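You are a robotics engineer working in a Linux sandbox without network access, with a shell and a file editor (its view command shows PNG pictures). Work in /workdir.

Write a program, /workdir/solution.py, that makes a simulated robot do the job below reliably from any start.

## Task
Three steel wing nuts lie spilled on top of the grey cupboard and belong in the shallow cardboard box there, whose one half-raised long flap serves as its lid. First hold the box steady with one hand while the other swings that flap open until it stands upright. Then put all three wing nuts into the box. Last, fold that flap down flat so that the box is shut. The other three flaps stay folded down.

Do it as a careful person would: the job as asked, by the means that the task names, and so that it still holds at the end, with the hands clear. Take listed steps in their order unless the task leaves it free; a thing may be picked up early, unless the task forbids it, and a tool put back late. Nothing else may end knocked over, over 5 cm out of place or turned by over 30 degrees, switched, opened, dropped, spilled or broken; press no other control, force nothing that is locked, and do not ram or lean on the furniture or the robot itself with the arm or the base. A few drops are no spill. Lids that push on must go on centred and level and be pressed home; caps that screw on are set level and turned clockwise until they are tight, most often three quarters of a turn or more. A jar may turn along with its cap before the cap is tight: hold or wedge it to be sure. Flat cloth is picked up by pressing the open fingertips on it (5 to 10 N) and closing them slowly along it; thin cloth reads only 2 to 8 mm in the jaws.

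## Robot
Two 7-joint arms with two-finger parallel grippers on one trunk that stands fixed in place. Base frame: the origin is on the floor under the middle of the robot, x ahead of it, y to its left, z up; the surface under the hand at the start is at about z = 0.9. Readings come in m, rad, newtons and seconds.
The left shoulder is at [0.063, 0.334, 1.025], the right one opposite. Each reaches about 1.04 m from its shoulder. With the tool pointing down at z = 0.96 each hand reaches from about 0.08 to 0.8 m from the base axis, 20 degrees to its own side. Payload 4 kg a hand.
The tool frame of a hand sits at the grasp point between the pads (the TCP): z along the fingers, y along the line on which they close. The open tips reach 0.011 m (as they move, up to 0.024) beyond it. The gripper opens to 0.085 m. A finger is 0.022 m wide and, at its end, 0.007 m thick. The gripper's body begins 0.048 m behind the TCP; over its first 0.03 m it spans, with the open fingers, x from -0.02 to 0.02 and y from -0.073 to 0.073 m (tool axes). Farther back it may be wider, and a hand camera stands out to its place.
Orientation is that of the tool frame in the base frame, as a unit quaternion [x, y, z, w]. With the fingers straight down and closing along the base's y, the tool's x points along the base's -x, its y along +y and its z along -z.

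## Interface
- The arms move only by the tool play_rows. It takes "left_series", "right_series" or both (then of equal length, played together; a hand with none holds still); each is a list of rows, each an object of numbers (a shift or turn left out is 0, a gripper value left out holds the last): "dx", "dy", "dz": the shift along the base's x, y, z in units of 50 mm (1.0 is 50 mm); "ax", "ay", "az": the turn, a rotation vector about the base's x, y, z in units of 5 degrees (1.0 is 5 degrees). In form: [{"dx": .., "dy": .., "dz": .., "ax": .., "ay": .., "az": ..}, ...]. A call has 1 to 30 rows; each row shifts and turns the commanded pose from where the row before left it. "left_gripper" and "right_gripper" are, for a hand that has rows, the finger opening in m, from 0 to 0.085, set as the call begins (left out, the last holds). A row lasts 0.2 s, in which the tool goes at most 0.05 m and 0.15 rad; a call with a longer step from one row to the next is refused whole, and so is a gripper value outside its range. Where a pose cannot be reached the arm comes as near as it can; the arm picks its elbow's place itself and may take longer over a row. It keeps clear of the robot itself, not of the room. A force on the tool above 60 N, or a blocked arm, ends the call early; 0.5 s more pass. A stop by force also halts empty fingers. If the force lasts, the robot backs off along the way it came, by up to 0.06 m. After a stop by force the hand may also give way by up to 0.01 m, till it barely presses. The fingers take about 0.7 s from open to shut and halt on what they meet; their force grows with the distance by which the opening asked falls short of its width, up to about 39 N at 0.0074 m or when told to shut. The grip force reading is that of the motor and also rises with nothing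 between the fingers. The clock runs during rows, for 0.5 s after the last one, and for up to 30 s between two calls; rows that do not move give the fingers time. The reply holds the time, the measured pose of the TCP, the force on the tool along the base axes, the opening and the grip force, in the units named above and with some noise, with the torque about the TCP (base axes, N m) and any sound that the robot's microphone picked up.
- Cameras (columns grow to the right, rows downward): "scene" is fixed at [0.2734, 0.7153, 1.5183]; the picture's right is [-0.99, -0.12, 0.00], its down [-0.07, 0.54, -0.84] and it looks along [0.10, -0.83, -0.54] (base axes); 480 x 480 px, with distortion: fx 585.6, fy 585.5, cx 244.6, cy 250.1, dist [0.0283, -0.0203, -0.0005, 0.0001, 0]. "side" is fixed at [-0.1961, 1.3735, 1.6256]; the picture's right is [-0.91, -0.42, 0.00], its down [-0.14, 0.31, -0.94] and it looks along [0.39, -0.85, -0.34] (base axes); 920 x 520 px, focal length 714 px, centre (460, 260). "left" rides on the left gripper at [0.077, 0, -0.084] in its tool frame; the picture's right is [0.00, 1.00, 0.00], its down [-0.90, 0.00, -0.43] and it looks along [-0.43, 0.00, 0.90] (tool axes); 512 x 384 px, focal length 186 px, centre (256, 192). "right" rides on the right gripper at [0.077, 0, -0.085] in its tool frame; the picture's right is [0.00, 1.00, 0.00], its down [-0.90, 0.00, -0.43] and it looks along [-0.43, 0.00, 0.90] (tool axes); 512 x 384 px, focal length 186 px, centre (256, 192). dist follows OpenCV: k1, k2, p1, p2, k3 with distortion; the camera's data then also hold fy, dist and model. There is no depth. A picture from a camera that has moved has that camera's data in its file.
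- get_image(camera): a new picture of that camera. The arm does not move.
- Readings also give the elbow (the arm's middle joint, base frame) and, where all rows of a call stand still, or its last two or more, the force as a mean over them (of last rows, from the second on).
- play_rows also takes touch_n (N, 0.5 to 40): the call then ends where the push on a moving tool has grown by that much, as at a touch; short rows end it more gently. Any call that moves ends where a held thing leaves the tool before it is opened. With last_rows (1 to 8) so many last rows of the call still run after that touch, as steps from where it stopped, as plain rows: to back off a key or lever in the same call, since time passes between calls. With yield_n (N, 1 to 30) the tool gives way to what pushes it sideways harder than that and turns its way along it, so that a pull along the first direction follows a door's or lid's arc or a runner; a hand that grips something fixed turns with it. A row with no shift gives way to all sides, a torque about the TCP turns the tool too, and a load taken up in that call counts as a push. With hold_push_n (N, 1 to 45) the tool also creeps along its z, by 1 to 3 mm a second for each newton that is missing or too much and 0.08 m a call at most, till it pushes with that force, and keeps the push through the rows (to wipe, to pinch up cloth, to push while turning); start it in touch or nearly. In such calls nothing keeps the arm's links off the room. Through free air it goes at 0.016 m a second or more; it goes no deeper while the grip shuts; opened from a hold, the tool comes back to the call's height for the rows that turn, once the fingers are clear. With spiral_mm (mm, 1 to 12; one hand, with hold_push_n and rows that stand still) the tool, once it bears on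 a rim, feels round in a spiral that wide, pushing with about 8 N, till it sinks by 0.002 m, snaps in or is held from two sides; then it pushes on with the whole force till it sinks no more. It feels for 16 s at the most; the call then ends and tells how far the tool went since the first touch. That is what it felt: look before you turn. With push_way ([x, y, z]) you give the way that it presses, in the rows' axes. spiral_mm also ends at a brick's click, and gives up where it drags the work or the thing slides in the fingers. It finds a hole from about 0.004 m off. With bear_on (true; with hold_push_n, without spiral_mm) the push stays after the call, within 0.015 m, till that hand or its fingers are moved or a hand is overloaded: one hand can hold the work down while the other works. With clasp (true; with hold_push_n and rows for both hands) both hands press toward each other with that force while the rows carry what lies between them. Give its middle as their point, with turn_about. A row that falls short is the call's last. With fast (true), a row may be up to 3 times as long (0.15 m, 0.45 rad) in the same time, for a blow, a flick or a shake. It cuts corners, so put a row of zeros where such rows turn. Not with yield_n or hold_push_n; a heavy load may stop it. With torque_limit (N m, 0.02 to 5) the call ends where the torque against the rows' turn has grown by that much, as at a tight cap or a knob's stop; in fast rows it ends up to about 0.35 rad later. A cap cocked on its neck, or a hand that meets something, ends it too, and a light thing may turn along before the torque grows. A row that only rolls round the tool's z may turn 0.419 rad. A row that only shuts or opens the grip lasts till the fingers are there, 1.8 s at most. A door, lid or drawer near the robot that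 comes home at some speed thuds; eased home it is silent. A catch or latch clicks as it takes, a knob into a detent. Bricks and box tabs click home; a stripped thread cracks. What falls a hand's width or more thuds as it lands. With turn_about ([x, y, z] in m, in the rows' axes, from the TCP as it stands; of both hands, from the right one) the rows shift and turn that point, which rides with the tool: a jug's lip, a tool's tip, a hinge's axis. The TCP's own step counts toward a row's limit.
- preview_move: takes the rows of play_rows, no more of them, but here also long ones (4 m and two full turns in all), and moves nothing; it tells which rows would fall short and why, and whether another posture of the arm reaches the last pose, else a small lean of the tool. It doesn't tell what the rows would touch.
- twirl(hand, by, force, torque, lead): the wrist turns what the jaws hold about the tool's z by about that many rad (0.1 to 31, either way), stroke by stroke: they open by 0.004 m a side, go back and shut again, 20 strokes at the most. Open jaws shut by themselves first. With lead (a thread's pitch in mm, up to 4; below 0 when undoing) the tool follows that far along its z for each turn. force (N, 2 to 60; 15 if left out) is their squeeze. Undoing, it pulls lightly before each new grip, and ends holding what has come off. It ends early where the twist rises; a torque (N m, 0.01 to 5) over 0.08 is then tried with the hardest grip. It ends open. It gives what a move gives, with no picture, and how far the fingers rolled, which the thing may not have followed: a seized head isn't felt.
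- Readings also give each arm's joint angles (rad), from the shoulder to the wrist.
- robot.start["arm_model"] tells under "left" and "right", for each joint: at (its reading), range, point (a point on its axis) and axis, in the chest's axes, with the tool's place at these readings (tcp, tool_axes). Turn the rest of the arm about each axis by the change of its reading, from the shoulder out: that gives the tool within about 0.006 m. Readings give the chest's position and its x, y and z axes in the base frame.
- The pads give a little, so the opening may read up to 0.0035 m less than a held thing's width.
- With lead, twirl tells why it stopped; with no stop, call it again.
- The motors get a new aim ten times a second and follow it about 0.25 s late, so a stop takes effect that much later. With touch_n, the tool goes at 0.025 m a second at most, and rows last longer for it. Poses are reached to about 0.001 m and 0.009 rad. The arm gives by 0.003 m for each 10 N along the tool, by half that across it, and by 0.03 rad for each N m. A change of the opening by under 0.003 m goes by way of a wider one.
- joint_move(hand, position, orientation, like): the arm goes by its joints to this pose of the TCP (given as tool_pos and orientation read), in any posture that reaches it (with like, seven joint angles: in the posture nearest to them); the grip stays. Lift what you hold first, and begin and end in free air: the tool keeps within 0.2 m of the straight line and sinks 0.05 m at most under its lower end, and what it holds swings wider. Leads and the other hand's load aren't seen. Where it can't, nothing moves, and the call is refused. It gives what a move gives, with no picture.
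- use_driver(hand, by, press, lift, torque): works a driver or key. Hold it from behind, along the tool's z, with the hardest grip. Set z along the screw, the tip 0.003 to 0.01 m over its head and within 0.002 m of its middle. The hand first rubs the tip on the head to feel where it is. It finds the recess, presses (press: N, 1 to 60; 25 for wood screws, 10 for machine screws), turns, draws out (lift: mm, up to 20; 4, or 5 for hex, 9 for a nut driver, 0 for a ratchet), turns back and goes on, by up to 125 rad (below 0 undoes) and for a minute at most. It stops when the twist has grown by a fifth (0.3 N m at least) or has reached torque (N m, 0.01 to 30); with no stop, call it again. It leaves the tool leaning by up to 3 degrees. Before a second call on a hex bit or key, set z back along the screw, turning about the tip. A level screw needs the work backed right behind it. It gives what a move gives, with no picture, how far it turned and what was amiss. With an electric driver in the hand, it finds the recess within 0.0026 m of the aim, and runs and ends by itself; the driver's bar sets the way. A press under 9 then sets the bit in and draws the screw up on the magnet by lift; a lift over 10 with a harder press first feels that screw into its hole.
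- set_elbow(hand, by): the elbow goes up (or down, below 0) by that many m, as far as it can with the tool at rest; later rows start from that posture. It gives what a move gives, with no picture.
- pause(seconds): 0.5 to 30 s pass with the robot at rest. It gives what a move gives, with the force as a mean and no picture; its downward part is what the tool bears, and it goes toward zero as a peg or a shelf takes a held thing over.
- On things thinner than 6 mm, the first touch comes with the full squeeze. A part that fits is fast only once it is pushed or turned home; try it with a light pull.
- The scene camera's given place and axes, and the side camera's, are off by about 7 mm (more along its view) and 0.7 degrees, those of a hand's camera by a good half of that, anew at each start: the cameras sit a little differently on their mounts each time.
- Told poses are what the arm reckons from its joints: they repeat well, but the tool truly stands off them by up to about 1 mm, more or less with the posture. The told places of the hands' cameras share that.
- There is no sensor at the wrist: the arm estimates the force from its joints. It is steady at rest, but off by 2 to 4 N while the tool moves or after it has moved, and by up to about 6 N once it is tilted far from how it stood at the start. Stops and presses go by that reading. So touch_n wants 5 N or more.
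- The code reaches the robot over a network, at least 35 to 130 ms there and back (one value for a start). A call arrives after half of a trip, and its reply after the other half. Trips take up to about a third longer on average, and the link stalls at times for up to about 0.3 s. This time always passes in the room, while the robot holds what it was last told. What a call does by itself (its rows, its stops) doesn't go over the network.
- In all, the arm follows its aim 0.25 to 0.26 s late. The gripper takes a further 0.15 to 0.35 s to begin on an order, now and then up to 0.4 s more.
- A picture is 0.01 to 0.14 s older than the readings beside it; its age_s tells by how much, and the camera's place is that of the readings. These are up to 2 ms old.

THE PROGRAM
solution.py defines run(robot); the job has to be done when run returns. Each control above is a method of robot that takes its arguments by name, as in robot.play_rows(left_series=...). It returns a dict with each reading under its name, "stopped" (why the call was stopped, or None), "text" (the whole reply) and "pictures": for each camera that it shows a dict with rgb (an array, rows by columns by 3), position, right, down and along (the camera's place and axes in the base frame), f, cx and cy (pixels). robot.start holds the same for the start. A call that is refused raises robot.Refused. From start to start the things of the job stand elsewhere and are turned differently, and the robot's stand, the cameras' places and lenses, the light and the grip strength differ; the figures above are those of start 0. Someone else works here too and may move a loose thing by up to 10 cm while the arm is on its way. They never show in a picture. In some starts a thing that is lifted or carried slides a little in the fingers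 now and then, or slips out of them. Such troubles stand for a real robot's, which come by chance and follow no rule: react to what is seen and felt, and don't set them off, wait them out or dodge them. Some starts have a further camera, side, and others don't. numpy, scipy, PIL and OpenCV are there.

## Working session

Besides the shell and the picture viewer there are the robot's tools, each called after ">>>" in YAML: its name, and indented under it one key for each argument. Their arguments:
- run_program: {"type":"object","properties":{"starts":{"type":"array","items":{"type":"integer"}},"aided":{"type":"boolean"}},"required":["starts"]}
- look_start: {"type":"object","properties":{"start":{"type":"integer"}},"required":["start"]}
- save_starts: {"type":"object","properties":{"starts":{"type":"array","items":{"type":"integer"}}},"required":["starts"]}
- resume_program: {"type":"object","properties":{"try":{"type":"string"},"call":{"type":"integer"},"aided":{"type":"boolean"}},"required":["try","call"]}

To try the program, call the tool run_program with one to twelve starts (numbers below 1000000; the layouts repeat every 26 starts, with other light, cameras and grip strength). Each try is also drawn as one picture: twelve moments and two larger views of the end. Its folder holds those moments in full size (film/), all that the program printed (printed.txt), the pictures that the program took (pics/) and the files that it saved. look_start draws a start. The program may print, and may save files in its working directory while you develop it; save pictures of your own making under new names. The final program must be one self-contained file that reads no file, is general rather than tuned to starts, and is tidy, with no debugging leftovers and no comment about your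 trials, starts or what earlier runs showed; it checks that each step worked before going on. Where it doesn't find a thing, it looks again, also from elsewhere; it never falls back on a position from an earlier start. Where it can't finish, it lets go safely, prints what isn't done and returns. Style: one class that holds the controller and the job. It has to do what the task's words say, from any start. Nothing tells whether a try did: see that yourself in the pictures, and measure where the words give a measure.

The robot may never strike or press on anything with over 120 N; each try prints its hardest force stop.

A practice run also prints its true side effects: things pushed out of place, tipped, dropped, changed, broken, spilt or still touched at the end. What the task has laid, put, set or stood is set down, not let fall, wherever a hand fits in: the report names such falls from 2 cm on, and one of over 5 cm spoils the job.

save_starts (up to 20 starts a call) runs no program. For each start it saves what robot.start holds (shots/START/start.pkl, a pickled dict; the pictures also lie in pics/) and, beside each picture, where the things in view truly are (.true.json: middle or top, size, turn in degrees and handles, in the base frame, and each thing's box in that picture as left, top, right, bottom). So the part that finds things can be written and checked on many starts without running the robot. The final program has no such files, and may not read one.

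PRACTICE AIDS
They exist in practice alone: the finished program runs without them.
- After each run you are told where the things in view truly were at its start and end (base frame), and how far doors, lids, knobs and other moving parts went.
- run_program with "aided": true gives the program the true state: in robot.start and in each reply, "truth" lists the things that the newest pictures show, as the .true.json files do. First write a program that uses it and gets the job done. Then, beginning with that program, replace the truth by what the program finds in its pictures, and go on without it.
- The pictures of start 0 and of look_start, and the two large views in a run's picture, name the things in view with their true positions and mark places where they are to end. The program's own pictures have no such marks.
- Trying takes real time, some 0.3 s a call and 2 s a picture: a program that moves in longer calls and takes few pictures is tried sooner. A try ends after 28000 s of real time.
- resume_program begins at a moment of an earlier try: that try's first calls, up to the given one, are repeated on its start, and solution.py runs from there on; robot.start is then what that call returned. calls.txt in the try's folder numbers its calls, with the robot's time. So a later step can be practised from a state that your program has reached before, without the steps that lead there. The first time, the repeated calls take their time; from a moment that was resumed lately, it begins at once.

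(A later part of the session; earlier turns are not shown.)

```bash
cd /workdir && cat dev/build.sh && sed -n 1,330p dev/core.py
```

```text
#!/bin/bash
# build.sh CHEAT SAVE  -> dev build ; build.sh final -> clean
cd /workdir/dev
if [ "$1" = final ]; then cp core.py ../solution.py; else cat core.py hooks.py > ../solution.py; echo "CHEAT, SAVE = $1, $2" >> ../solution.py; fi
python3 -c "import ast;ast.parse(open('/workdir/solution.py').read())"
"""Open a cardboard box, put three wing nuts into it and shut it again.

A pose is [x, y, z, lean x, lean y, yaw]: the TCP, the angle by which the fingers point
away from straight down toward the base's x and y, and the hand's turn about the vertical.
The box frame lies on the cupboard under the box's middle, with x toward the lid's hinge.
"""
import itertools
from contextlib import suppress

import cv2
import numpy as np
from scipy import ndimage
from scipy.optimize import minimize
from scipy.spatial import cKDTree
from scipy.spatial.transform import Rotation

DEG = np.pi / 180
SIDE = {"left": 1, "right": -1}
CORNERS = np.array(list(itertools.product((-1, 1), repeat=3)))

# The robot.
OPEN = 0.085
WRIST_TO_TCP, UPPER_ARM, FOREARM = 0.31, 0.421, 0.314
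PARK = np.array([0.28, 0.33, 1.20, 0, 0, 35 * DEG])
DETOUR_X = 0.39     # where a hand goes round what stands on the cupboard
POSTURE = [-0.1, -0.2, 0.0, 1.5, 0.0, 1.8, 2.6]
LOOKOUTS = [
    {"left": [0.36, 0.04, 1.20, 10 * DEG, 0, 0], "right": [0.36, -0.27, 1.20, 10 * DEG, 0, -15 * DEG]},
    {"left": [0.52, 0.13, 1.20, 15 * DEG, 0, 0], "right": [0.50, -0.20, 1.20, 15 * DEG, 0, -5 * DEG]},
    {"left": [0.50, 0.31, 1.20, 15 * DEG, 0, 20 * DEG]},
    {"left": [0.34, 0.28, 1.20, 5 * DEG, 0, 20 * DEG], "right": [0.36, -0.08, 1.20, 10 * DEG, 0, 0]},
]
LOOKOUT_SHIFTS = [(0, 0), (0.015, -0.02), (-0.02, 0.02), (0.03, 0.01), (-0.01, -0.04)]

# The things of the job.
TABLE_Z = 0.9
BOX_X, BOX_Y, BOX_TOP, BOX_FLOOR = 0.105, 0.2125, 0.079, 0.008
HINGE_X, HINGE_Z, FLAP, CARD = 0.103, 0.077, 0.096, 0.004
OPENING_X, OPENING_Y = (FLAP - HINGE_X, HINGE_X - CARD / 2), BOX_Y - FLAP - CARD / 2
UPRIGHT, SHUT = -1 * DEG, 90 * DEG
HOLD_Y, LID_Y = 0.11, -0.09     # where along the box the left hand holds it and the right moves the lid
NUTS, NUT_SPAN, NUT_HUB, NUT_MIDDLE = 3, 0.038, 0.012, 0.009
CLEAR, FAINT = 0.12, 0.045      # how well a sure nut and a doubtful one match a nut's pattern
AREA, MAP_STEP = [(0.2, 0.9), (-0.5, 0.6)], 0.0015     # where things are looked for, and how finely


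class GiveUp(Exception):
    """A step of the job cannot be done."""


class WingNutJob:
    def __init__(self, robot):
        self.robot = robot
        self.state = dict(robot.start)
        self.shoulder = {
            hand: np.add(robot.start["chest position"], robot.start["arm_model"][hand]["point"][1]) for hand in SIDE}
        self.camera_shift = {hand: np.zeros(3) for hand in SIDE}
        self.grey = {}
        self.box = None                     # x, y, yaw, lid angle from upright
        self.clutter = np.zeros((0, 3))     # points on the other things on the cupboard
        self.obstacles = self.clutter
        self.feet = self.clutter            # where those things stand
        self.top = None                     # the lowest and highest x and y of the cupboard's top
        self.packed = []                    # where nuts lie in the box, in its frame
        self.surveys = 0
        self.mishaps = {hand: 0 for hand in SIDE}

    # ------------------------------------------------------------------ geometry

    @staticmethod
    def axes(pose):
        """The tool's axes, as columns."""
        lean = Rotation.from_rotvec([pose[4], -pose[3], 0])
        return (lean * Rotation.from_rotvec([0, 0, pose[5]])).as_matrix() * [-1, 1, -1]

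    def backed_off(self, pose, distance):
        return pose - np.r_[distance * self.axes(pose)[:, 2], 0, 0, 0]

    @staticmethod
    def finger_reach(width):
        """How far the fingertips stand beyond the TCP at this opening."""
        return np.sqrt(0.0575 ** 2 - (width / 2 - 0.0055) ** 2) - 0.033

    def hand_blocks(self, width):
        """Middles and half sizes of blocks that enclose the hand, in the tool frame."""
        tip, pad = self.finger_reach(width), width / 2
        finger = [(-0.011, 0.011, pad, pad + 0.008, tip - 0.012, tip),
                  (-0.011, 0.011, pad, pad + 0.015, tip - 0.036, tip - 0.012),
                  (-0.019, 0.019, pad - 0.012, max(pad + 0.033, 0.047), -0.04, tip - 0.036),
                  (-0.02, 0.02, 0, 0.064 + 0.11 * width, -0.095, -0.04)]
        mirrored = [(x0, x1, -y1, -y0, z0, z1) for x0, x1, y0, y1, z0, z1 in finger]
        body = [(-0.033, 0.033, -0.04, 0.04, -0.095, -0.062),
                (-0.045, 0.045, -0.045, 0.045, -0.36, -0.09),
                (-0.06, -0.03, -0.02, 0.02, -0.13, -0.08),
                (0.058, 0.092, -0.022, 0.022, -0.118, -0.076),
                (0.035, 0.102, -0.022, 0.022, -0.125, -0.09),
                (0.03, 0.092, -0.047, 0.047, -0.165, -0.13)]
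        limits = np.reshape(finger + mirrored + body, (-1, 3, 2))
        return limits.mean(2), np.diff(limits)[..., 0] / 2

    def tips_at(self, point, turn, width):
        """The pose with this lean and yaw that has the pads round the point and their lowest corner at its height."""
        axes = self.axes(np.r_[0, 0, 0, turn])
        reach = self.finger_reach(width)
        tcp = point - axes[:, 2] * (reach - 0.006)
        tcp[2] = point[2] - axes[2, 2] * reach + abs(axes[2, 0]) * 0.011 + abs(axes[2, 1]) * (width / 2 + 0.007)
        return np.r_[tcp, turn]

    def from_box(self, points, box=None):
        x, y, yaw = (self.box if box is None else box)[:3]
        cos, sin = np.cos(yaw), np.sin(yaw)
        return np.asarray(points) @ [[cos, sin, 0], [-sin, cos, 0], [0, 0, 1]] + [x, y, TABLE_Z]

    def to_box(self, points):
        x, y, yaw = self.box[:3]
        cos, sin = np.cos(yaw), np.sin(yaw)
        return (np.asarray(points) - [x, y, TABLE_Z]) @ [[cos, -sin, 0], [sin, cos, 0], [0, 0, 1]]

    def box_turn(self, lean_x, lean_y, yaw):
        """A lean and yaw given in the box frame, in the base frame."""
        cos, sin = np.cos(self.box[2]), np.sin(self.box[2])
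        return np.array([cos * lean_x - sin * lean_y, sin * lean_x + cos * lean_y, yaw + self.box[2]])

    @staticmethod
    def on_lid(angle, out, y, off):
        """The point so far out from the hinge and so far off the lid's outer side, in the box frame."""
        return [HINGE_X - out * np.sin(angle) + off * np.cos(angle), y, HINGE_Z + out * np.cos(angle) + off * np.sin(angle)]

    def box_surface(self):
        """Points on the box's walls, its folded flaps and its lid."""
        xs, ys = np.linspace(-BOX_X, BOX_X, 29), np.linspace(-BOX_Y, BOX_Y, 57)
        heights = np.linspace(0.012, BOX_TOP - CARD, 7)
        points = [(x, y, z) for x in xs[[0, -1]] for y in ys for z in heights]
        points += [(x, y, z) for x in xs for y in ys[[0, -1]] for z in heights]
        points += [(x, y, BOX_TOP) for x in np.linspace(-BOX_X, FLAP - HINGE_X, 13) for y in ys]
        points += [(x, side * y, BOX_TOP - CARD) for x in xs[13:] for side in (-1, 1)
                   for y in np.linspace(BOX_Y - FLAP - CARD / 2, BOX_Y, 13)]
        points += [self.on_lid(self.box[3], out, y, -CARD / 2) for out in np.linspace(0, FLAP, 13) for y in ys]
        return self.from_box(points)

    @staticmethod
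    def between(start, goal, step, turn):
        """Evenly spaced poses after the start, up to the goal."""
        change = goal - start
        angle = np.linalg.norm(change[3:5]) + abs(change[5])
        count = int(np.ceil(max(np.linalg.norm(change[:3]) / step, angle / turn, 1)))
        return [start + change * k / count for k in range(1, count + 1)]

    def clearance(self, path, width, points=None):
        """The least distance between the hand and the obstacles along a path of poses."""
        points = self.obstacles if points is None else points
        middles, halves = self.hand_blocks(width)
        poses = [path[0]] + [p for a, b in zip(path, path[1:]) for p in self.between(a, b, 0.02, 0.2)]
        least = 0.05
        for pose in poses:
            local = (points - pose[:3]) @ self.axes(pose)
            local = local[(np.abs(local[:, 0] - 0.02) < 0.11) & (np.abs(local[:, 1]) < 0.105) & (local[:, 2] < 0.06)]
            if len(local):
                outside = np.maximum(np.abs(local[:, None] - middles) - halves, 0)
                least = min(least, np.sqrt((outside ** 2).sum(2).min()))
            if least == 0:
                break
        return least

    def comfortable(self, hand, pose):
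        """Whether the arm reaches the pose with the elbow up and the wrist short of its stops."""
        pointing = self.axes(pose)[:, 2]
        wrist = pose[:3] - WRIST_TO_TCP * pointing - self.shoulder[hand]
        distance, bearing = np.linalg.norm(wrist), np.arctan2(wrist[1], wrist[0])
        if not 0.27 < distance < 0.715:
            return False
        bend = np.arccos((FOREARM ** 2 + distance ** 2 - UPPER_ARM ** 2) / (2 * FOREARM * distance))
        slope = np.arcsin(wrist[2] / distance) - bend
        forearm = [np.cos(slope) * np.cos(bearing), np.cos(slope) * np.sin(bearing), np.sin(slope)]
        return np.dot(forearm, pointing) > np.cos(1.98) and 0.2 < SIDE[hand] * (pose[5] - bearing) < 5.5

    # ------------------------------------------------------------------ motion

    def pose(self, hand):
        axes = Rotation.from_quat(self.state[f"{hand}_orientation"]).as_matrix()
        lean = axes[:2, 2] / np.sinc(np.arccos(np.clip(-axes[2, 2], -1, 1)) / np.pi)
        level = Rotation.from_rotvec([-lean[1], lean[0], 0]).apply(axes[:, 1])
        yaw = SIDE[hand] * np.arctan2(-level[0], level[1])
        return np.r_[self.state[f"{hand}_tool_pos"], lean, SIDE[hand] * ((yaw + np.pi / 2) % (2 * np.pi) - np.pi / 2)]

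    def width(self, hand):
        return self.state[f"{hand}_gripper_width"]

    def at(self, hand, pose):
        return (np.abs(self.pose(hand) - pose) < [0.005] * 3 + [0.06] * 3).all()

    def steps(self, hand, path, step):
        """The poses, one for each row, that lead from the hand's own along a path."""
        poses = [self.pose(hand)]
        for goal in path:
            poses += self.between(poses[-1], np.asarray(goal, float), step, 0.13)
        return poses

    def row(self, start, goal):
        spin = Rotation.from_matrix(self.axes(goal) @ self.axes(start).T).as_rotvec()
        values = np.r_[(goal[:3] - start[:3]) / 0.05, spin / (5 * DEG)].round(5)
        return dict(zip(("dx", "dy", "dz", "ax", "ay", "az"), values.tolist()))

    def play(self, series, opening=None, **options):
        """Take hands through their poses, and no farther once one falls behind. Returns whether all arrived."""
        count = max(len(poses) for poses in series.values())
        series = {hand: poses + poses[-1:] * (count - len(poses)) for hand, poses in series.items()}
        if opening is not None:
            options.update({f"{hand}_gripper": float(np.clip(opening, 0, OPEN)) for hand in series})
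        for first in range(0, count - 1, 30):
            chunk = {hand: poses[first:first + 31] for hand, poses in series.items()}
            rows = {f"{hand}_series": list(map(self.row, poses, poses[1:])) for hand, poses in chunk.items()}
            self.state.update(self.robot.play_rows(**rows, **options))
            if self.state["stopped"] or not all(self.at(hand, poses[-1]) for hand, poses in chunk.items()):
                return False
        return True

    def move(self, hand, path, opening=None, step=0.035, **options):
        return self.play({hand: self.steps(hand, path, step)}, opening, **options)

    def grip(self, hand, opening, **options):
        self.play({hand: [self.pose(hand)] * 6}, opening, **options)

    def route(self, hand, start, goal, width):
        """The lowest clear path between two poses, else the roomiest: straight, or up, across and down."""
        margin = np.clip(min(self.clearance([pose], width) for pose in (start, goal)) - 0.002, 0, 0.012)
        direct, roundabout = [[goal]], []
        for height in TABLE_Z + np.array([0.13, 0.17, 0.22, 0.27, 0.31]):
            rise = [[p + [0, 0, lift, 0, 0, 0], self.backed_off(p, lift / -self.axes(p)[2, 2])]
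                    for p, lift in ((p, max(height - p[2], 0)) for p in (start, goal))]
            for up, down in itertools.product(*rise):
                direct.append([up, down, goal])
                front = np.r_[DETOUR_X, (up[1] + down[1]) / 2, height]
                roundabout.append([up, np.r_[front, up[3:]], np.r_[front, down[3:]], down, goal])
        best = -1, [goal]
        for path in direct + roundabout:
            if all(self.comfortable(hand, p) for p in path[:-1] if not np.allclose(p, start)):
                room = self.clearance([start] + path, width)
                if room > margin:
                    return path
                best = max(best, (room + 0.001 * path[0][2] - 0.0001 * len(path), path), key=lambda option: option[0])
        return best[1]

    def travel(self, goals, opening=None):
        """Take one hand or both to these poses, clear of the box and the other things. Returns whether they arrived."""
        paths = {hand: self.route(hand, self.pose(hand), np.asarray(goal, float), max(self.width(hand), opening or 0))
                 for hand, goal in goals.items()}
        return self.play({hand: self.steps(hand, path, 0.04) for hand, path in paths.items()}, opening)

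    def park(self, *hands):
        """Take hands out of the way, and their arms back into the posture that leaves the wrist most room."""
        goals = {hand: PARK * [1, SIDE[hand], 1, 1, 1, SIDE[hand]] for hand in hands}
        away = {hand: goal for hand, goal in goals.items() if np.abs(self.pose(hand) - goal).max() > 0.02}
        if away and not self.travel(away):
            self.travel({hand: np.r_[goal[:3], self.pose(hand)[3:]] for hand, goal in away.items()})
        for hand, goal in goals.items():
            twisted = np.abs(np.subtract(self.state[f"{hand}_joint angles"], POSTURE)).max() > 0.45
            if twisted and np.linalg.norm(self.pose(hand)[:3] - goal[:3]) < 0.1:
                orientation = Rotation.from_matrix(self.axes(goal)).as_quat()
                with suppress(self.robot.Refused):
                    self.state.update(self.robot.joint_move(
                        hand=hand, position=goal[:3].tolist(), orientation=orientation.tolist(), like=POSTURE))

    # ------------------------------------------------------------------ pictures

    @staticmethod
    def project(view, points):
        """Pixel coordinates of points, with (0, 0) at the first pixel's middle; far outside for points behind."""
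        local = (np.asarray(points) - view["position"]) @ np.array([view["right"], view["down"], view["along"]]).T
        pixels = view["f"] * local[..., :2] / np.maximum(local[..., 2:], 0.005) + [view["cx"] - 0.5, view["cy"] - 0.5]
        return pixels.astype(np.float32)

    def sample(self, view, image, points):
        """The image's values at an array of points; 0 outside the picture."""
        pixels = self.project(view, points).reshape(len(points), -1, 2)
        return cv2.remap(image, pixels, None, cv2.INTER_LINEAR).reshape(points.shape[:-1] + image.shape[2:])

    def outline(self, view, solids):
        """The picture's cover, from 0 to 1, by convex solids given by their corners."""
        mask = np.zeros(view["rgb"].shape[:2], np.uint8)
        for corners in solids:
            pixels = np.clip(self.project(view, corners), -2000, 2000)
            cv2.fillConvexPoly(mask, cv2.convexHull((pixels * 16).astype(np.int32)), 255, cv2.LINE_AA, 4)
        return mask * np.float32(1 / 255)

    def box_solids(self, box):
        body = CORNERS * [BOX_X, BOX_Y, HINGE_Z / 2] + [0, 0, HINGE_Z / 2]
        lid = [self.on_lid(box[3], FLAP * (1 + a) / 2, (BOX_Y - CARD / 2) * b, CARD / 2 * c) for a, b, c in CORNERS]
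        return [self.from_box(body, box), self.from_box(lid, box)]

    @staticmethod
    def colours(rgb, blur):
        """Log brightness, yellowness and redness of each pixel."""
        logs = np.log(cv2.GaussianBlur(rgb.astype(np.float32), (0, 0), blur) + 2)
        return logs @ np.float32([[1 / 3, 0.5, 1], [1 / 3, 0.5, -1], [1 / 3, -1, 0]])

    def calibrate(self, hand):
        """Take the cupboard's grey from the first picture, and the camera's place from the open pads in it."""
        view, pose, pad = self.robot.start["pictures"][hand], self.pose(hand), self.width(hand) / 2
        axes = self.axes(pose)
        top = np.stack(np.meshgrid(np.arange(0.35, 0.65, 0.01), np.arange(-0.25, 0.3, 0.01), TABLE_Z), -1)[:, :, 0]
        seen = self.sample(view, self.colours(view["rgb"], 1), top).reshape(-1, 3)
        seen = seen[(seen[:, 1] < 0.3) & (seen[:, 0] > np.percentile(seen[:, 0], 90) - 0.7)]
        self.grey[hand] = np.median(seen, 0)

        edges = []      # points on the pads' edges, each with the way toward its brighter side
        for side in (-1, 1):
            edges += [([0.0097, side * (pad + 0.002), z], [0, side, 0]) for z in np.linspace(-0.025, 0.008, 12)]
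            edges += [([0.0097, side * (pad + y), -0.027], [0, 0, 1]) for y in np.linspace(0.003, 0.006, 5)]
            edges += [([x, side * (pad + 0.0003), 0.01], [0, -side, 1]) for x in np.linspace(-0.008, 0.009, 5)]
            edges += [([0.0097, side * (pad + y), 0.01], [0, 0, 1.5]) for y in np.linspace(0.0008, 0.0015, 3)]
        points, across = np.transpose(edges, (1, 0, 2))
        pairs = np.vstack([points + 0.0008 * across, points - 0.0008 * across])
        blue = np.log(cv2.GaussianBlur(view["rgb"][..., 2].astype(np.float32), (0, 0), 0.7) + 4)
        shift = np.zeros(3)
        for spacing, count in ((0.0012, 13), (0.0002, 6)):
            shifts = shift + spacing * np.array(list(itertools.product(range(-count, count + 1), repeat=3)))
            values = self.sample(view, blue, pose[:3] + (pairs - shifts[:, None]) @ axes.T)
            contrast = np.tanh(values[:, :len(edges)] - values[:, len(edges):]).mean(1)
            shift = shifts[contrast.argmax()]
        if contrast.max() > 0.4:
            self.camera_shift[hand] = shift

    def look(self, hand):
        """A new picture from a hand, with its colours relative to the cupboard and the part no hand covers."""
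        view = dict(self.robot.get_image(camera=hand)["pictures"][hand], hand=hand)
        view["position"] = view["position"] + self.axes(self.pose(hand)) @ self.camera_shift[hand]
        solids = []
        for name in SIDE:
            pose = self.pose(name)
```

```bash
cd /workdir && sed -n 330,640p dev/core.py
```

```text
            pose = self.pose(name)
            for middle, half in zip(*self.hand_blocks(self.width(name))):
                corners = pose[:3] + (middle + CORNERS * half) @ self.axes(pose).T
                ahead = (corners - view["position"]) @ view["along"] > 0.015
                if ahead.sum() >= 4 and (name != hand or middle[0] < 0.01):
                    solids.append(corners[ahead])
        view["free"] = 1 - cv2.dilate(self.outline(view, solids), np.ones((7, 7)))
        view["colours"] = self.colours(view["rgb"], 0.8) - self.grey[hand]
        return view

    # ------------------------------------------------------------------ finding things

    @staticmethod
    def cardboard(view):
        """Per pixel: 1 for cardboard, -1 for what lies behind it, 0 for what may stand in front."""
        yellow, red = view["colours"][..., 1], view["colours"][..., 2]
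        vote = np.clip((yellow - 0.46) / 0.12, -1, 1)
        vote[(vote > 0) & (red < 0.15 * yellow)] = -1
        vote = cv2.dilate(vote, cv2.getStructuringElement(cv2.MORPH_CROSS, (3, 3)))
        vote[(red > 0.45 * yellow + 0.1) | (yellow > 1.3)] = 0
        return vote * view["free"]

    def fit_box(self, views, guess):
        """The box whose outline fits the cardboard in the views best, and the share of its outline that matches."""
        votes = [self.cardboard(view) for view in views]
        scale = np.array([0.01, 0.01, 0.05, 0.15])

        def covered(box, weights):
            return sum(np.vdot(self.outline(view, self.box_solids(box)), weight) for view, weight in zip(views, weights))

        def refine(box, size):
            simplex = box / scale + size * np.vstack([np.zeros(4), np.eye(4)])
            options = {"initial_simplex": simplex, "xatol": 0.02, "fatol": 2, "maxfev": 300}
            return minimize(lambda b: -covered(b * scale, votes), simplex[0], method="Nelder-Mead", options=options).x * scale

        if guess is None:
            plane = self.grid(0.01) + [0, 0, BOX_TOP]
            brown = sum(self.sample(view, vote, plane) for view, vote in zip(views, votes)) > 0.5
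            if not brown.any():
                return None, 0
            guess = np.r_[np.median(plane[brown], 0)[:2], 0, 45 * DEG]
        box = refine(guess, 2)
        box = refine(max((np.r_[box[:3], lid] for lid in np.arange(-20, 91, 5) * DEG), key=lambda b: covered(b, votes)), 0.4)
        return box, covered(box, votes) / max(covered(box, np.abs(votes)), 3000)

    def find_box(self, views):
        """Note where the views show the box and its lid. Returns whether they do."""
        box, match = self.fit_box(views, self.box)
        if match < 0.9:
            box, match = self.fit_box(views, None)
        if match > 0.8:
            self.note_box(box)
        return match > 0.8

    def note_box(self, box):
        self.box = box
        self.obstacles = np.vstack([self.box_surface(), self.clutter])

    @staticmethod
    def bare(view):
        """Per pixel: 1 where the cupboard's top shows with nothing before it, not even the tint of clear plastic."""
        bright, yellow, red = np.moveaxis(cv2.GaussianBlur(view["colours"], (0, 0), 1.5), -1, 0)
        grey = (bright > -0.6) & (np.abs(yellow) < 0.07) & (np.abs(red) < 0.04) & (view["free"] > 0.99)
        v, u = np.indices(grey.shape) / grey.shape[1]
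        terms, plain = np.dstack([u ** 0, u, v, u * u, u * v, v * v]), grey
        for limit in (0.02, 0.012, 0.008, 0.008):
            tint = yellow - terms @ np.linalg.lstsq(terms[plain][::7], yellow[plain][::7], rcond=None)[0]
            plain = grey & (tint < limit) & (tint > -0.03)
        return cv2.erode(np.float32(grey & (tint < 0.015)), np.ones((3, 3)))

    def on_top(self, points, margin):
        """Whether points lie over the cupboard's top, that far from its edges."""
        return ((points[..., :2] > self.top[0] + margin) & (points[..., :2] < self.top[1] - margin)).all(-1)

    def find_clutter(self, views):
        """Find the edges of the cupboard's top and the room that the other things and the wall behind take up."""
        cells = self.grid(0.01)[:, :, None] + np.arange(0.005, 0.24, 0.01)[:, None] * [0, 0, 1]
        clear = sum(self.sample(view, self.bare(view), cells) > 0.5 for view in views)
        patches, _ = ndimage.label(clear[..., 0] >= 2)
        if not patches.any():
            raise GiveUp("the cupboard was not found")
        top = cells[patches == np.bincount(patches[patches > 0]).argmax(), 0, :2]
        self.top = top.min(0) - 0.005, top.max(0) + 0.005
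        hiding = tinting = 0     # in how many views a cell lies before the top, and before a part that shines through
        for view in views:
            ray = cells - view["position"]
            behind = view["position"] + ray * (TABLE_Z - view["position"][2]) / ray[..., 2:]
            in_sight = view["free"] * (1 - self.outline(view, self.box_solids(self.box)))
            before_top = self.on_top(behind, 0) & (self.sample(view, in_sight, cells) > 0.99)
            hiding += before_top
            tinting += before_top & (np.abs(self.sample(view, view["colours"], cells)[..., 1]) < 0.25)
        beside_box = (np.abs(self.to_box(cells)[..., :2]) > [BOX_X + 0.01, BOX_Y + 0.01]).any(-1)
        taken = (clear == 0) & beside_box & self.on_top(cells, 0.015)
        feet = ndimage.binary_opening(taken[..., :4].all(-1) & (hiding[..., 0] > 0), np.ones((3, 3)))
        gap = ndimage.distance_transform_edt(~feet)[..., None]
        taken &= (gap <= 1) | (gap <= 6) & (tinting >= 3)
        taken = ndimage.binary_propagation(taken & (gap == 0) & (cells[..., 2] < TABLE_Z + 0.04), np.ones((3, 3, 3)), taken)
        wall = cells[0, ::2, ::2].reshape(-1, 3) * [0, 1, 1] + [self.top[1][0] + 0.01, 0, 0]
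        self.clutter = np.vstack([cells[taken & ~ndimage.binary_erosion(taken)], wall])
        self.feet = cells[feet, 0]
        self.note_box(self.box)
        self.debug = cells, taken, feet, clear

    @staticmethod
    def grid(step):
        """Points that far apart on the plane of the cupboard's top."""
        x, y = np.meshgrid(np.arange(*AREA[0], step), np.arange(*AREA[1], step), indexing="ij")
        return np.dstack([x, y, np.full_like(x, TABLE_Z)])

    def support(self, points):
        """The height of the surface that a nut at these places would lie on: cupboard, flap or box floor."""
        x, y, _ = np.moveaxis(self.to_box(points), -1, 0)
        opening = (x > OPENING_X[0]) & (x < OPENING_X[1]) & (np.abs(y) < OPENING_Y)
        top = np.where(opening, BOX_FLOOR, np.where(x > OPENING_X[0], BOX_TOP - CARD, BOX_TOP))
        return TABLE_Z + top * ((np.abs(x) < BOX_X) & (np.abs(y) < BOX_Y))

    def steel(self, view, points):
        """How much each point stands out from its surface as steel does; NaN where the view does not show it."""
        size = int(view["f"] * 0.034 / (view["position"][2] - TABLE_Z)) | 1
        ground = cv2.medianBlur(np.uint8(np.clip(view["colours"] * 60 + 128.5, 0, 255)), size) / np.float32(60) - 128 / 60
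        bright, yellow, red = np.moveaxis(ground, -1, 0)
        change = view["colours"] - ground
        grey = (np.abs(yellow) < 0.2) & (np.abs(red) < 0.1) & (bright > -0.65)
        brown = (yellow > 0.3) & (red > 0.15 * yellow) & (red < 0.45 * yellow + 0.1)
        on_cupboard = np.where(grey, np.abs(change[..., 0]) * (np.abs(change[..., 1]) < 0.25), np.nan)
        on_box = np.where(brown, np.maximum(-change[..., 1], 0) * 0.6 / np.maximum(yellow, 0.5), np.nan)
        raised = points[..., 2] > TABLE_Z + NUT_MIDDLE + 0.001
        contrast = np.minimum(np.where(raised, self.sample(view, on_box, points), self.sample(view, on_cupboard, points)), 0.5)
        ray = view["position"] - points
        ray /= ray[..., 2:]
        seen = (self.sample(view, view["free"], points) > 0.99) & (np.linalg.norm(ray[..., :2], axis=-1) < 1.3)
        seen &= raised | self.on_top(points - ray * NUT_MIDDLE, 0.003)
        for share in (0.3, 0.6, 1):
            passing = points + ray * share * np.maximum(TABLE_Z + BOX_TOP - CARD - 0.001 - points[..., 2:], 0)
            seen &= passing[..., 2] > self.support(passing)
        return np.where(seen, contrast, np.nan)

    @staticmethod
    def nut_pattern(yaw):
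        """A filter that answers to a hub with two wings in this direction, and not to lines or rough patches."""
        x, y = np.mgrid[-26:27, -26:27] * MAP_STEP
        along, across = np.abs(x * np.cos(yaw) + y * np.sin(yaw)), np.abs(y * np.cos(yaw) - x * np.sin(yaw))
        nut = np.exp(-(along / 0.019) ** 4 - (across / 0.004) ** 2) + np.exp(-(np.hypot(x, y) / 0.007) ** 4)
        beyond = (along > 0.028) & (along < 0.039) & (across < 0.005)
        beside = (along < 0.025) & (across > 0.014) & (across < 0.022)
        return np.float32(nut / nut.sum() - 0.5 * beyond / beyond.sum() - 0.7 * beside / beside.sum())

    def find_nuts(self, views, least):
        """The nuts in the views, the clearest first, each as [x, y, z under it, wing direction, match]."""
        points = self.grid(MAP_STEP)
        points[..., 2] = self.support(points) + NUT_MIDDLE
        contrasts = np.array([self.steel(view, points) for view in views])
        count = np.isfinite(contrasts).sum(0)
        seen = count >= min(len(views), 2)
        contrast = np.where(seen, np.nansum(contrasts, 0) / np.maximum(count, 1), 0).astype(np.float32)
        yaws = np.arange(-90, 90, 7.5) * DEG
        answers = np.array([cv2.filter2D(contrast, -1, self.nut_pattern(yaw)) for yaw in yaws])
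        score = answers.max(0) * (cv2.blur(np.float32(seen), (13, 13)) > 0.8)
        score *= np.minimum(count / min(len(views), 3), 1) ** 2
        score *= cKDTree(self.feet[:, :2]).query(points[..., :2], distance_upper_bound=0.015)[0] > 1
        self.debug = contrast, score
        nuts = []
        while len(nuts) < 8 and score.max() > least:
            peak = np.unravel_index(score.argmax(), score.shape)
            nuts.append(np.r_[points[peak] - [0, 0, NUT_MIDDLE], yaws[answers[(slice(None), *peak)].argmax()], score.max()])
            score = score * (np.linalg.norm(points[..., :2] - nuts[-1][:2], axis=-1) > 0.028)
        return nuts

    def pin_down(self, view, nut):
        """A nut's exact place in a close view: by its hole and wing edges if it stands, by its V shape if it lies."""
        steps, angles = np.linspace(-0.016, 0.016, 41), np.arange(0, 360, 6) * DEG
        middles = nut[:3] + np.array(list(itertools.product(steps, steps, [0])))
        along = np.c_[np.cos(angles), np.sin(angles), 0 * angles]
        across, up = np.roll(along, -15, 0), np.array([0, 0, 1])
        bright = view["colours"][..., 0]
        box_edge = cv2.morphologyEx(self.outline(view, self.box_solids(self.box)), cv2.MORPH_GRADIENT, np.ones((13, 13)))
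        change = view["colours"] - cv2.GaussianBlur(view["colours"], (0, 0), 3)
        detail = np.maximum(-change[..., 1], 0) if nut[2] > TABLE_Z else np.minimum(np.abs(change[..., 0]), 0.25)
        detail = cv2.GaussianBlur(detail, (0, 0), 1) * view["free"] * (1 - 0.8 * box_edge)

        ring = NUT_MIDDLE * up + np.multiply.outer([0.0012, 0.0046], along[::5])
        hole, rim = (self.sample(view, bright, middles[:, None] + circle) for circle in ring)
        hub = middles[(np.sort(rim)[:, 1:5].mean(1) - hole.mean(1)).argmax()]
        wings = np.stack([hub + r * along + z * up for r, z in np.linspace((0.009, 0.013), (0.018, 0.0195), 8)], 1)
        left, on, right = (self.sample(view, bright, wings + off * across[:, None]) for off in (-0.0025, 0, 0.0025))
        ridge = np.minimum(np.abs(on - (left + right) / 2), 0.4).mean(1)
        turn = np.sqrt(ridge).reshape(2, -1).sum(0).argmax()
        standing = self.sample(view, detail, np.hstack([wings[turn::30], [hub + ring[1, ::3]] * 2])).mean()

        vee = [u * along + (0.9 * abs(u) - 0.008) * across + 0.005 * up for u in np.linspace(-0.017, 0.017, 12)]
        lying = np.mean([self.sample(view, detail, middles[:, None] + point) for point in vee], 0)
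        if standing > 0.72 * lying.max():
            return np.r_[hub, angles[turn], nut[4]]
        middle, turn = np.unravel_index(lying.argmax(), lying.shape)
        return np.r_[middles[middle], angles[turn] % np.pi, nut[4]]

    def inside(self, nut):
        return TABLE_Z < nut[2] < TABLE_Z + BOX_TOP / 2

    def survey(self):
        """Look over the cupboard from several places, new ones each time. Returns the views."""
        for _ in range(3):
            self.park(*SIDE)
            shift = np.r_[LOOKOUT_SHIFTS[self.surveys % len(LOOKOUT_SHIFTS)], 0, 0, 0, 0]
            self.surveys += 1
            views = []
            for goals in LOOKOUTS:
                self.travel({hand: goal + shift for hand, goal in goals.items()}, OPEN)
                views += [self.look(hand) for hand in goals]
            if self.find_box(views):
                self.find_clutter(views)
                return views
        raise GiveUp("the box was not found")

    def look_at_box(self, hand):
        """Look at the box from in front and from above, as the lid hardly shows edge-on. Returns whether it was seen."""
        side, views = SIDE[hand], []
        poses = [np.r_[self.from_box([-0.16, 0.06 * side, 0.29]), self.box_turn(25 * DEG, 0, 0)],
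                 np.r_[self.from_box([0.02, 0.08 * side, 0.24]), self.box_turn(25 * DEG, 0, 80 * DEG * side)]]
        for pose in sorted(poses, key=lambda pose: abs(pose[5] - self.pose(hand)[5])):
            self.travel({hand: pose})
            views.append(self.look(hand))
        return self.find_box(views)

    def box_unmoved(self, hand):
        """Whether a new picture shows the box where it was last seen; if it stands elsewhere, that is noted."""
        box, match = self.fit_box([self.look(hand)], self.box)
        moved = (np.abs(box - self.box)[:3] > [0.004, 0.012, 2 * DEG]).any()
        if moved and match > 0.9:
            self.note_box(np.r_[box[:3], self.box[3]])
        return match > 0.8 and not moved

    def look_into_box(self, hand):
        """Note where nuts lie on the box's floor."""
        side = SIDE[hand]
        self.travel({hand: np.r_[self.from_box([0.05, 0.01 * side, 0.15]), self.box_turn(12 * DEG, 0, 12 * DEG * side)]})
        nuts = self.find_nuts([self.look(hand)], CLEAR)
        self.packed = [self.to_box(nut[:3])[:2] for nut in nuts if self.inside(nut)]

    # ------------------------------------------------------------------ the lid

    def lid_pose(self, angle, out, off, turn, tip):
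        """The pose with this turn that has a point of the tool so far out on the lid and so far off it."""
        turn = self.box_turn(*turn)
        return np.r_[self.from_box(self.on_lid(angle, out, LID_Y, off)) - self.axes(np.r_[0, 0, 0, turn]) @ tip, turn]

    def hold_box(self):
        """Grip the box's near upper edge with the left hand and bear down on it. Returns whether it holds."""
        lean, width = 40 * DEG, 0.04
        tips = self.from_box([width / 2 * np.cos(lean) - BOX_X - 0.004, HOLD_Y, BOX_TOP - width / 2 * np.sin(lean)])
        hold = self.backed_off(np.r_[tips, self.box_turn(lean, 0, 90 * DEG)], self.finger_reach(width))
        self.travel({"right": LOOKOUTS[0]["right"]})
        if not (self.travel({"left": hold + [-0.01, 0, 0.04, 0, 0, 0]}, width) and self.box_unmoved("right")):
            return False
        self.move("left", [hold + [0, 0, 0.01, 0, 0, 0]], step=0.01)
        self.move("left", [hold - [0, 0, 0.012, 0, 0, 0]], step=0.0015, touch_n=6)
        if self.state["stopped"] and self.pose("left")[2] < hold[2] + 0.008:
            self.grip("left", width - 0.009, hold_push_n=12, push_way=[0, 0, -1], bear_on=True)
            if self.holds_box():
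                return True
        self.let_go_of_box()
        return False

    def holds_box(self):
        return self.state["left_wrist_force"][2] > 6

    def let_go_of_box(self):
        self.move("left", [self.pose("left") + [-0.012, 0, 0.045, 0, 0, 0]], 0.045, step=0.012)

    def push_lid_up(self, goal):
        """Push the lid from below, with the far edge of the shut fingertips, up to this angle."""
        def at(angle, off):
            return self.lid_pose(angle, FLAP - 0.019, off, [45 * DEG, 0, 0], [-0.011, 0, self.finger_reach(0)])

        start = self.box[3]
        if self.travel({"right": self.backed_off(at(start, -0.016), 0.07)}, 0) and self.holds_box():
            self.move("right", [at(start, -0.016)], step=0.015)
            self.move("right", [at(angle, -CARD / 2) for angle in np.linspace(start, goal, 12)], touch_n=15)
            self.move("right", [self.backed_off(self.pose("right"), 0.05)], step=0.02)

    def hook_lid(self):
        """Reach over the lid's edge with one fingertip, which fits in even close to a wall, and draw it halfway down."""
        def at(angle, out, off):
            return self.lid_pose(angle, out, off, [40 * DEG, 0, -90 * DEG], [0, width / 2, self.finger_reach(width)])

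        start, width = self.box[3], 0.05
        if self.travel({"right": at(start, FLAP + 0.013, -0.015)}, width):
            self.move("right", [at(start, FLAP + 0.013, 0.017)], step=0.002, touch_n=6)
            lowering = self.from_box(self.on_lid(start, -0.021, 0, 0)) - self.from_box(self.on_lid(start, 0, 0, 0))
            over = self.pose("right") - [0.003 if self.state["stopped"] else 0, 0, 0, 0, 0, 0]
            self.move("right", [over])
            self.move("right", [over + np.r_[lowering, 0, 0, 0]], step=0.003, touch_n=8)
            arc = np.linspace(start + 6 * DEG, 50 * DEG, 12)
            self.move("right", [at(a, FLAP - min(0.01 + 0.003 * k, 0.02), CARD / 2) for k, a in enumerate(arc)], touch_n=15)
            self.move("right", [self.backed_off(self.pose("right"), 0.05)], step=0.02)

    def press_lid(self, force):
        """Fold the leaning lid down, with the near edge of the shut fingertips, and press it flat."""
        def at(angle, off):
            return self.lid_pose(angle, FLAP - 0.022, off, [30 * DEG, 0, -15 * DEG], [0.011, 0, self.finger_reach(0)])

        start = min(self.box[3], 70 * DEG)
        if self.travel({"right": at(start, 0.03)}, 0):
            self.move("right", [at(angle, CARD / 2) for angle in np.linspace(start, 78 * DEG, 12)], touch_n=15)
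            self.move("right", [at(SHUT, -0.008)], step=0.0008, touch_n=force)
            self.move("right", [self.pose("right") + [0, 0, 0.05, 0, 0, 0]], step=0.015)

    def raise_lid(self):
        """Push the lid up for as long as the box is held. Returns whether it is seen to stand upright."""
        goal = UPRIGHT
        for _ in range(3):
```

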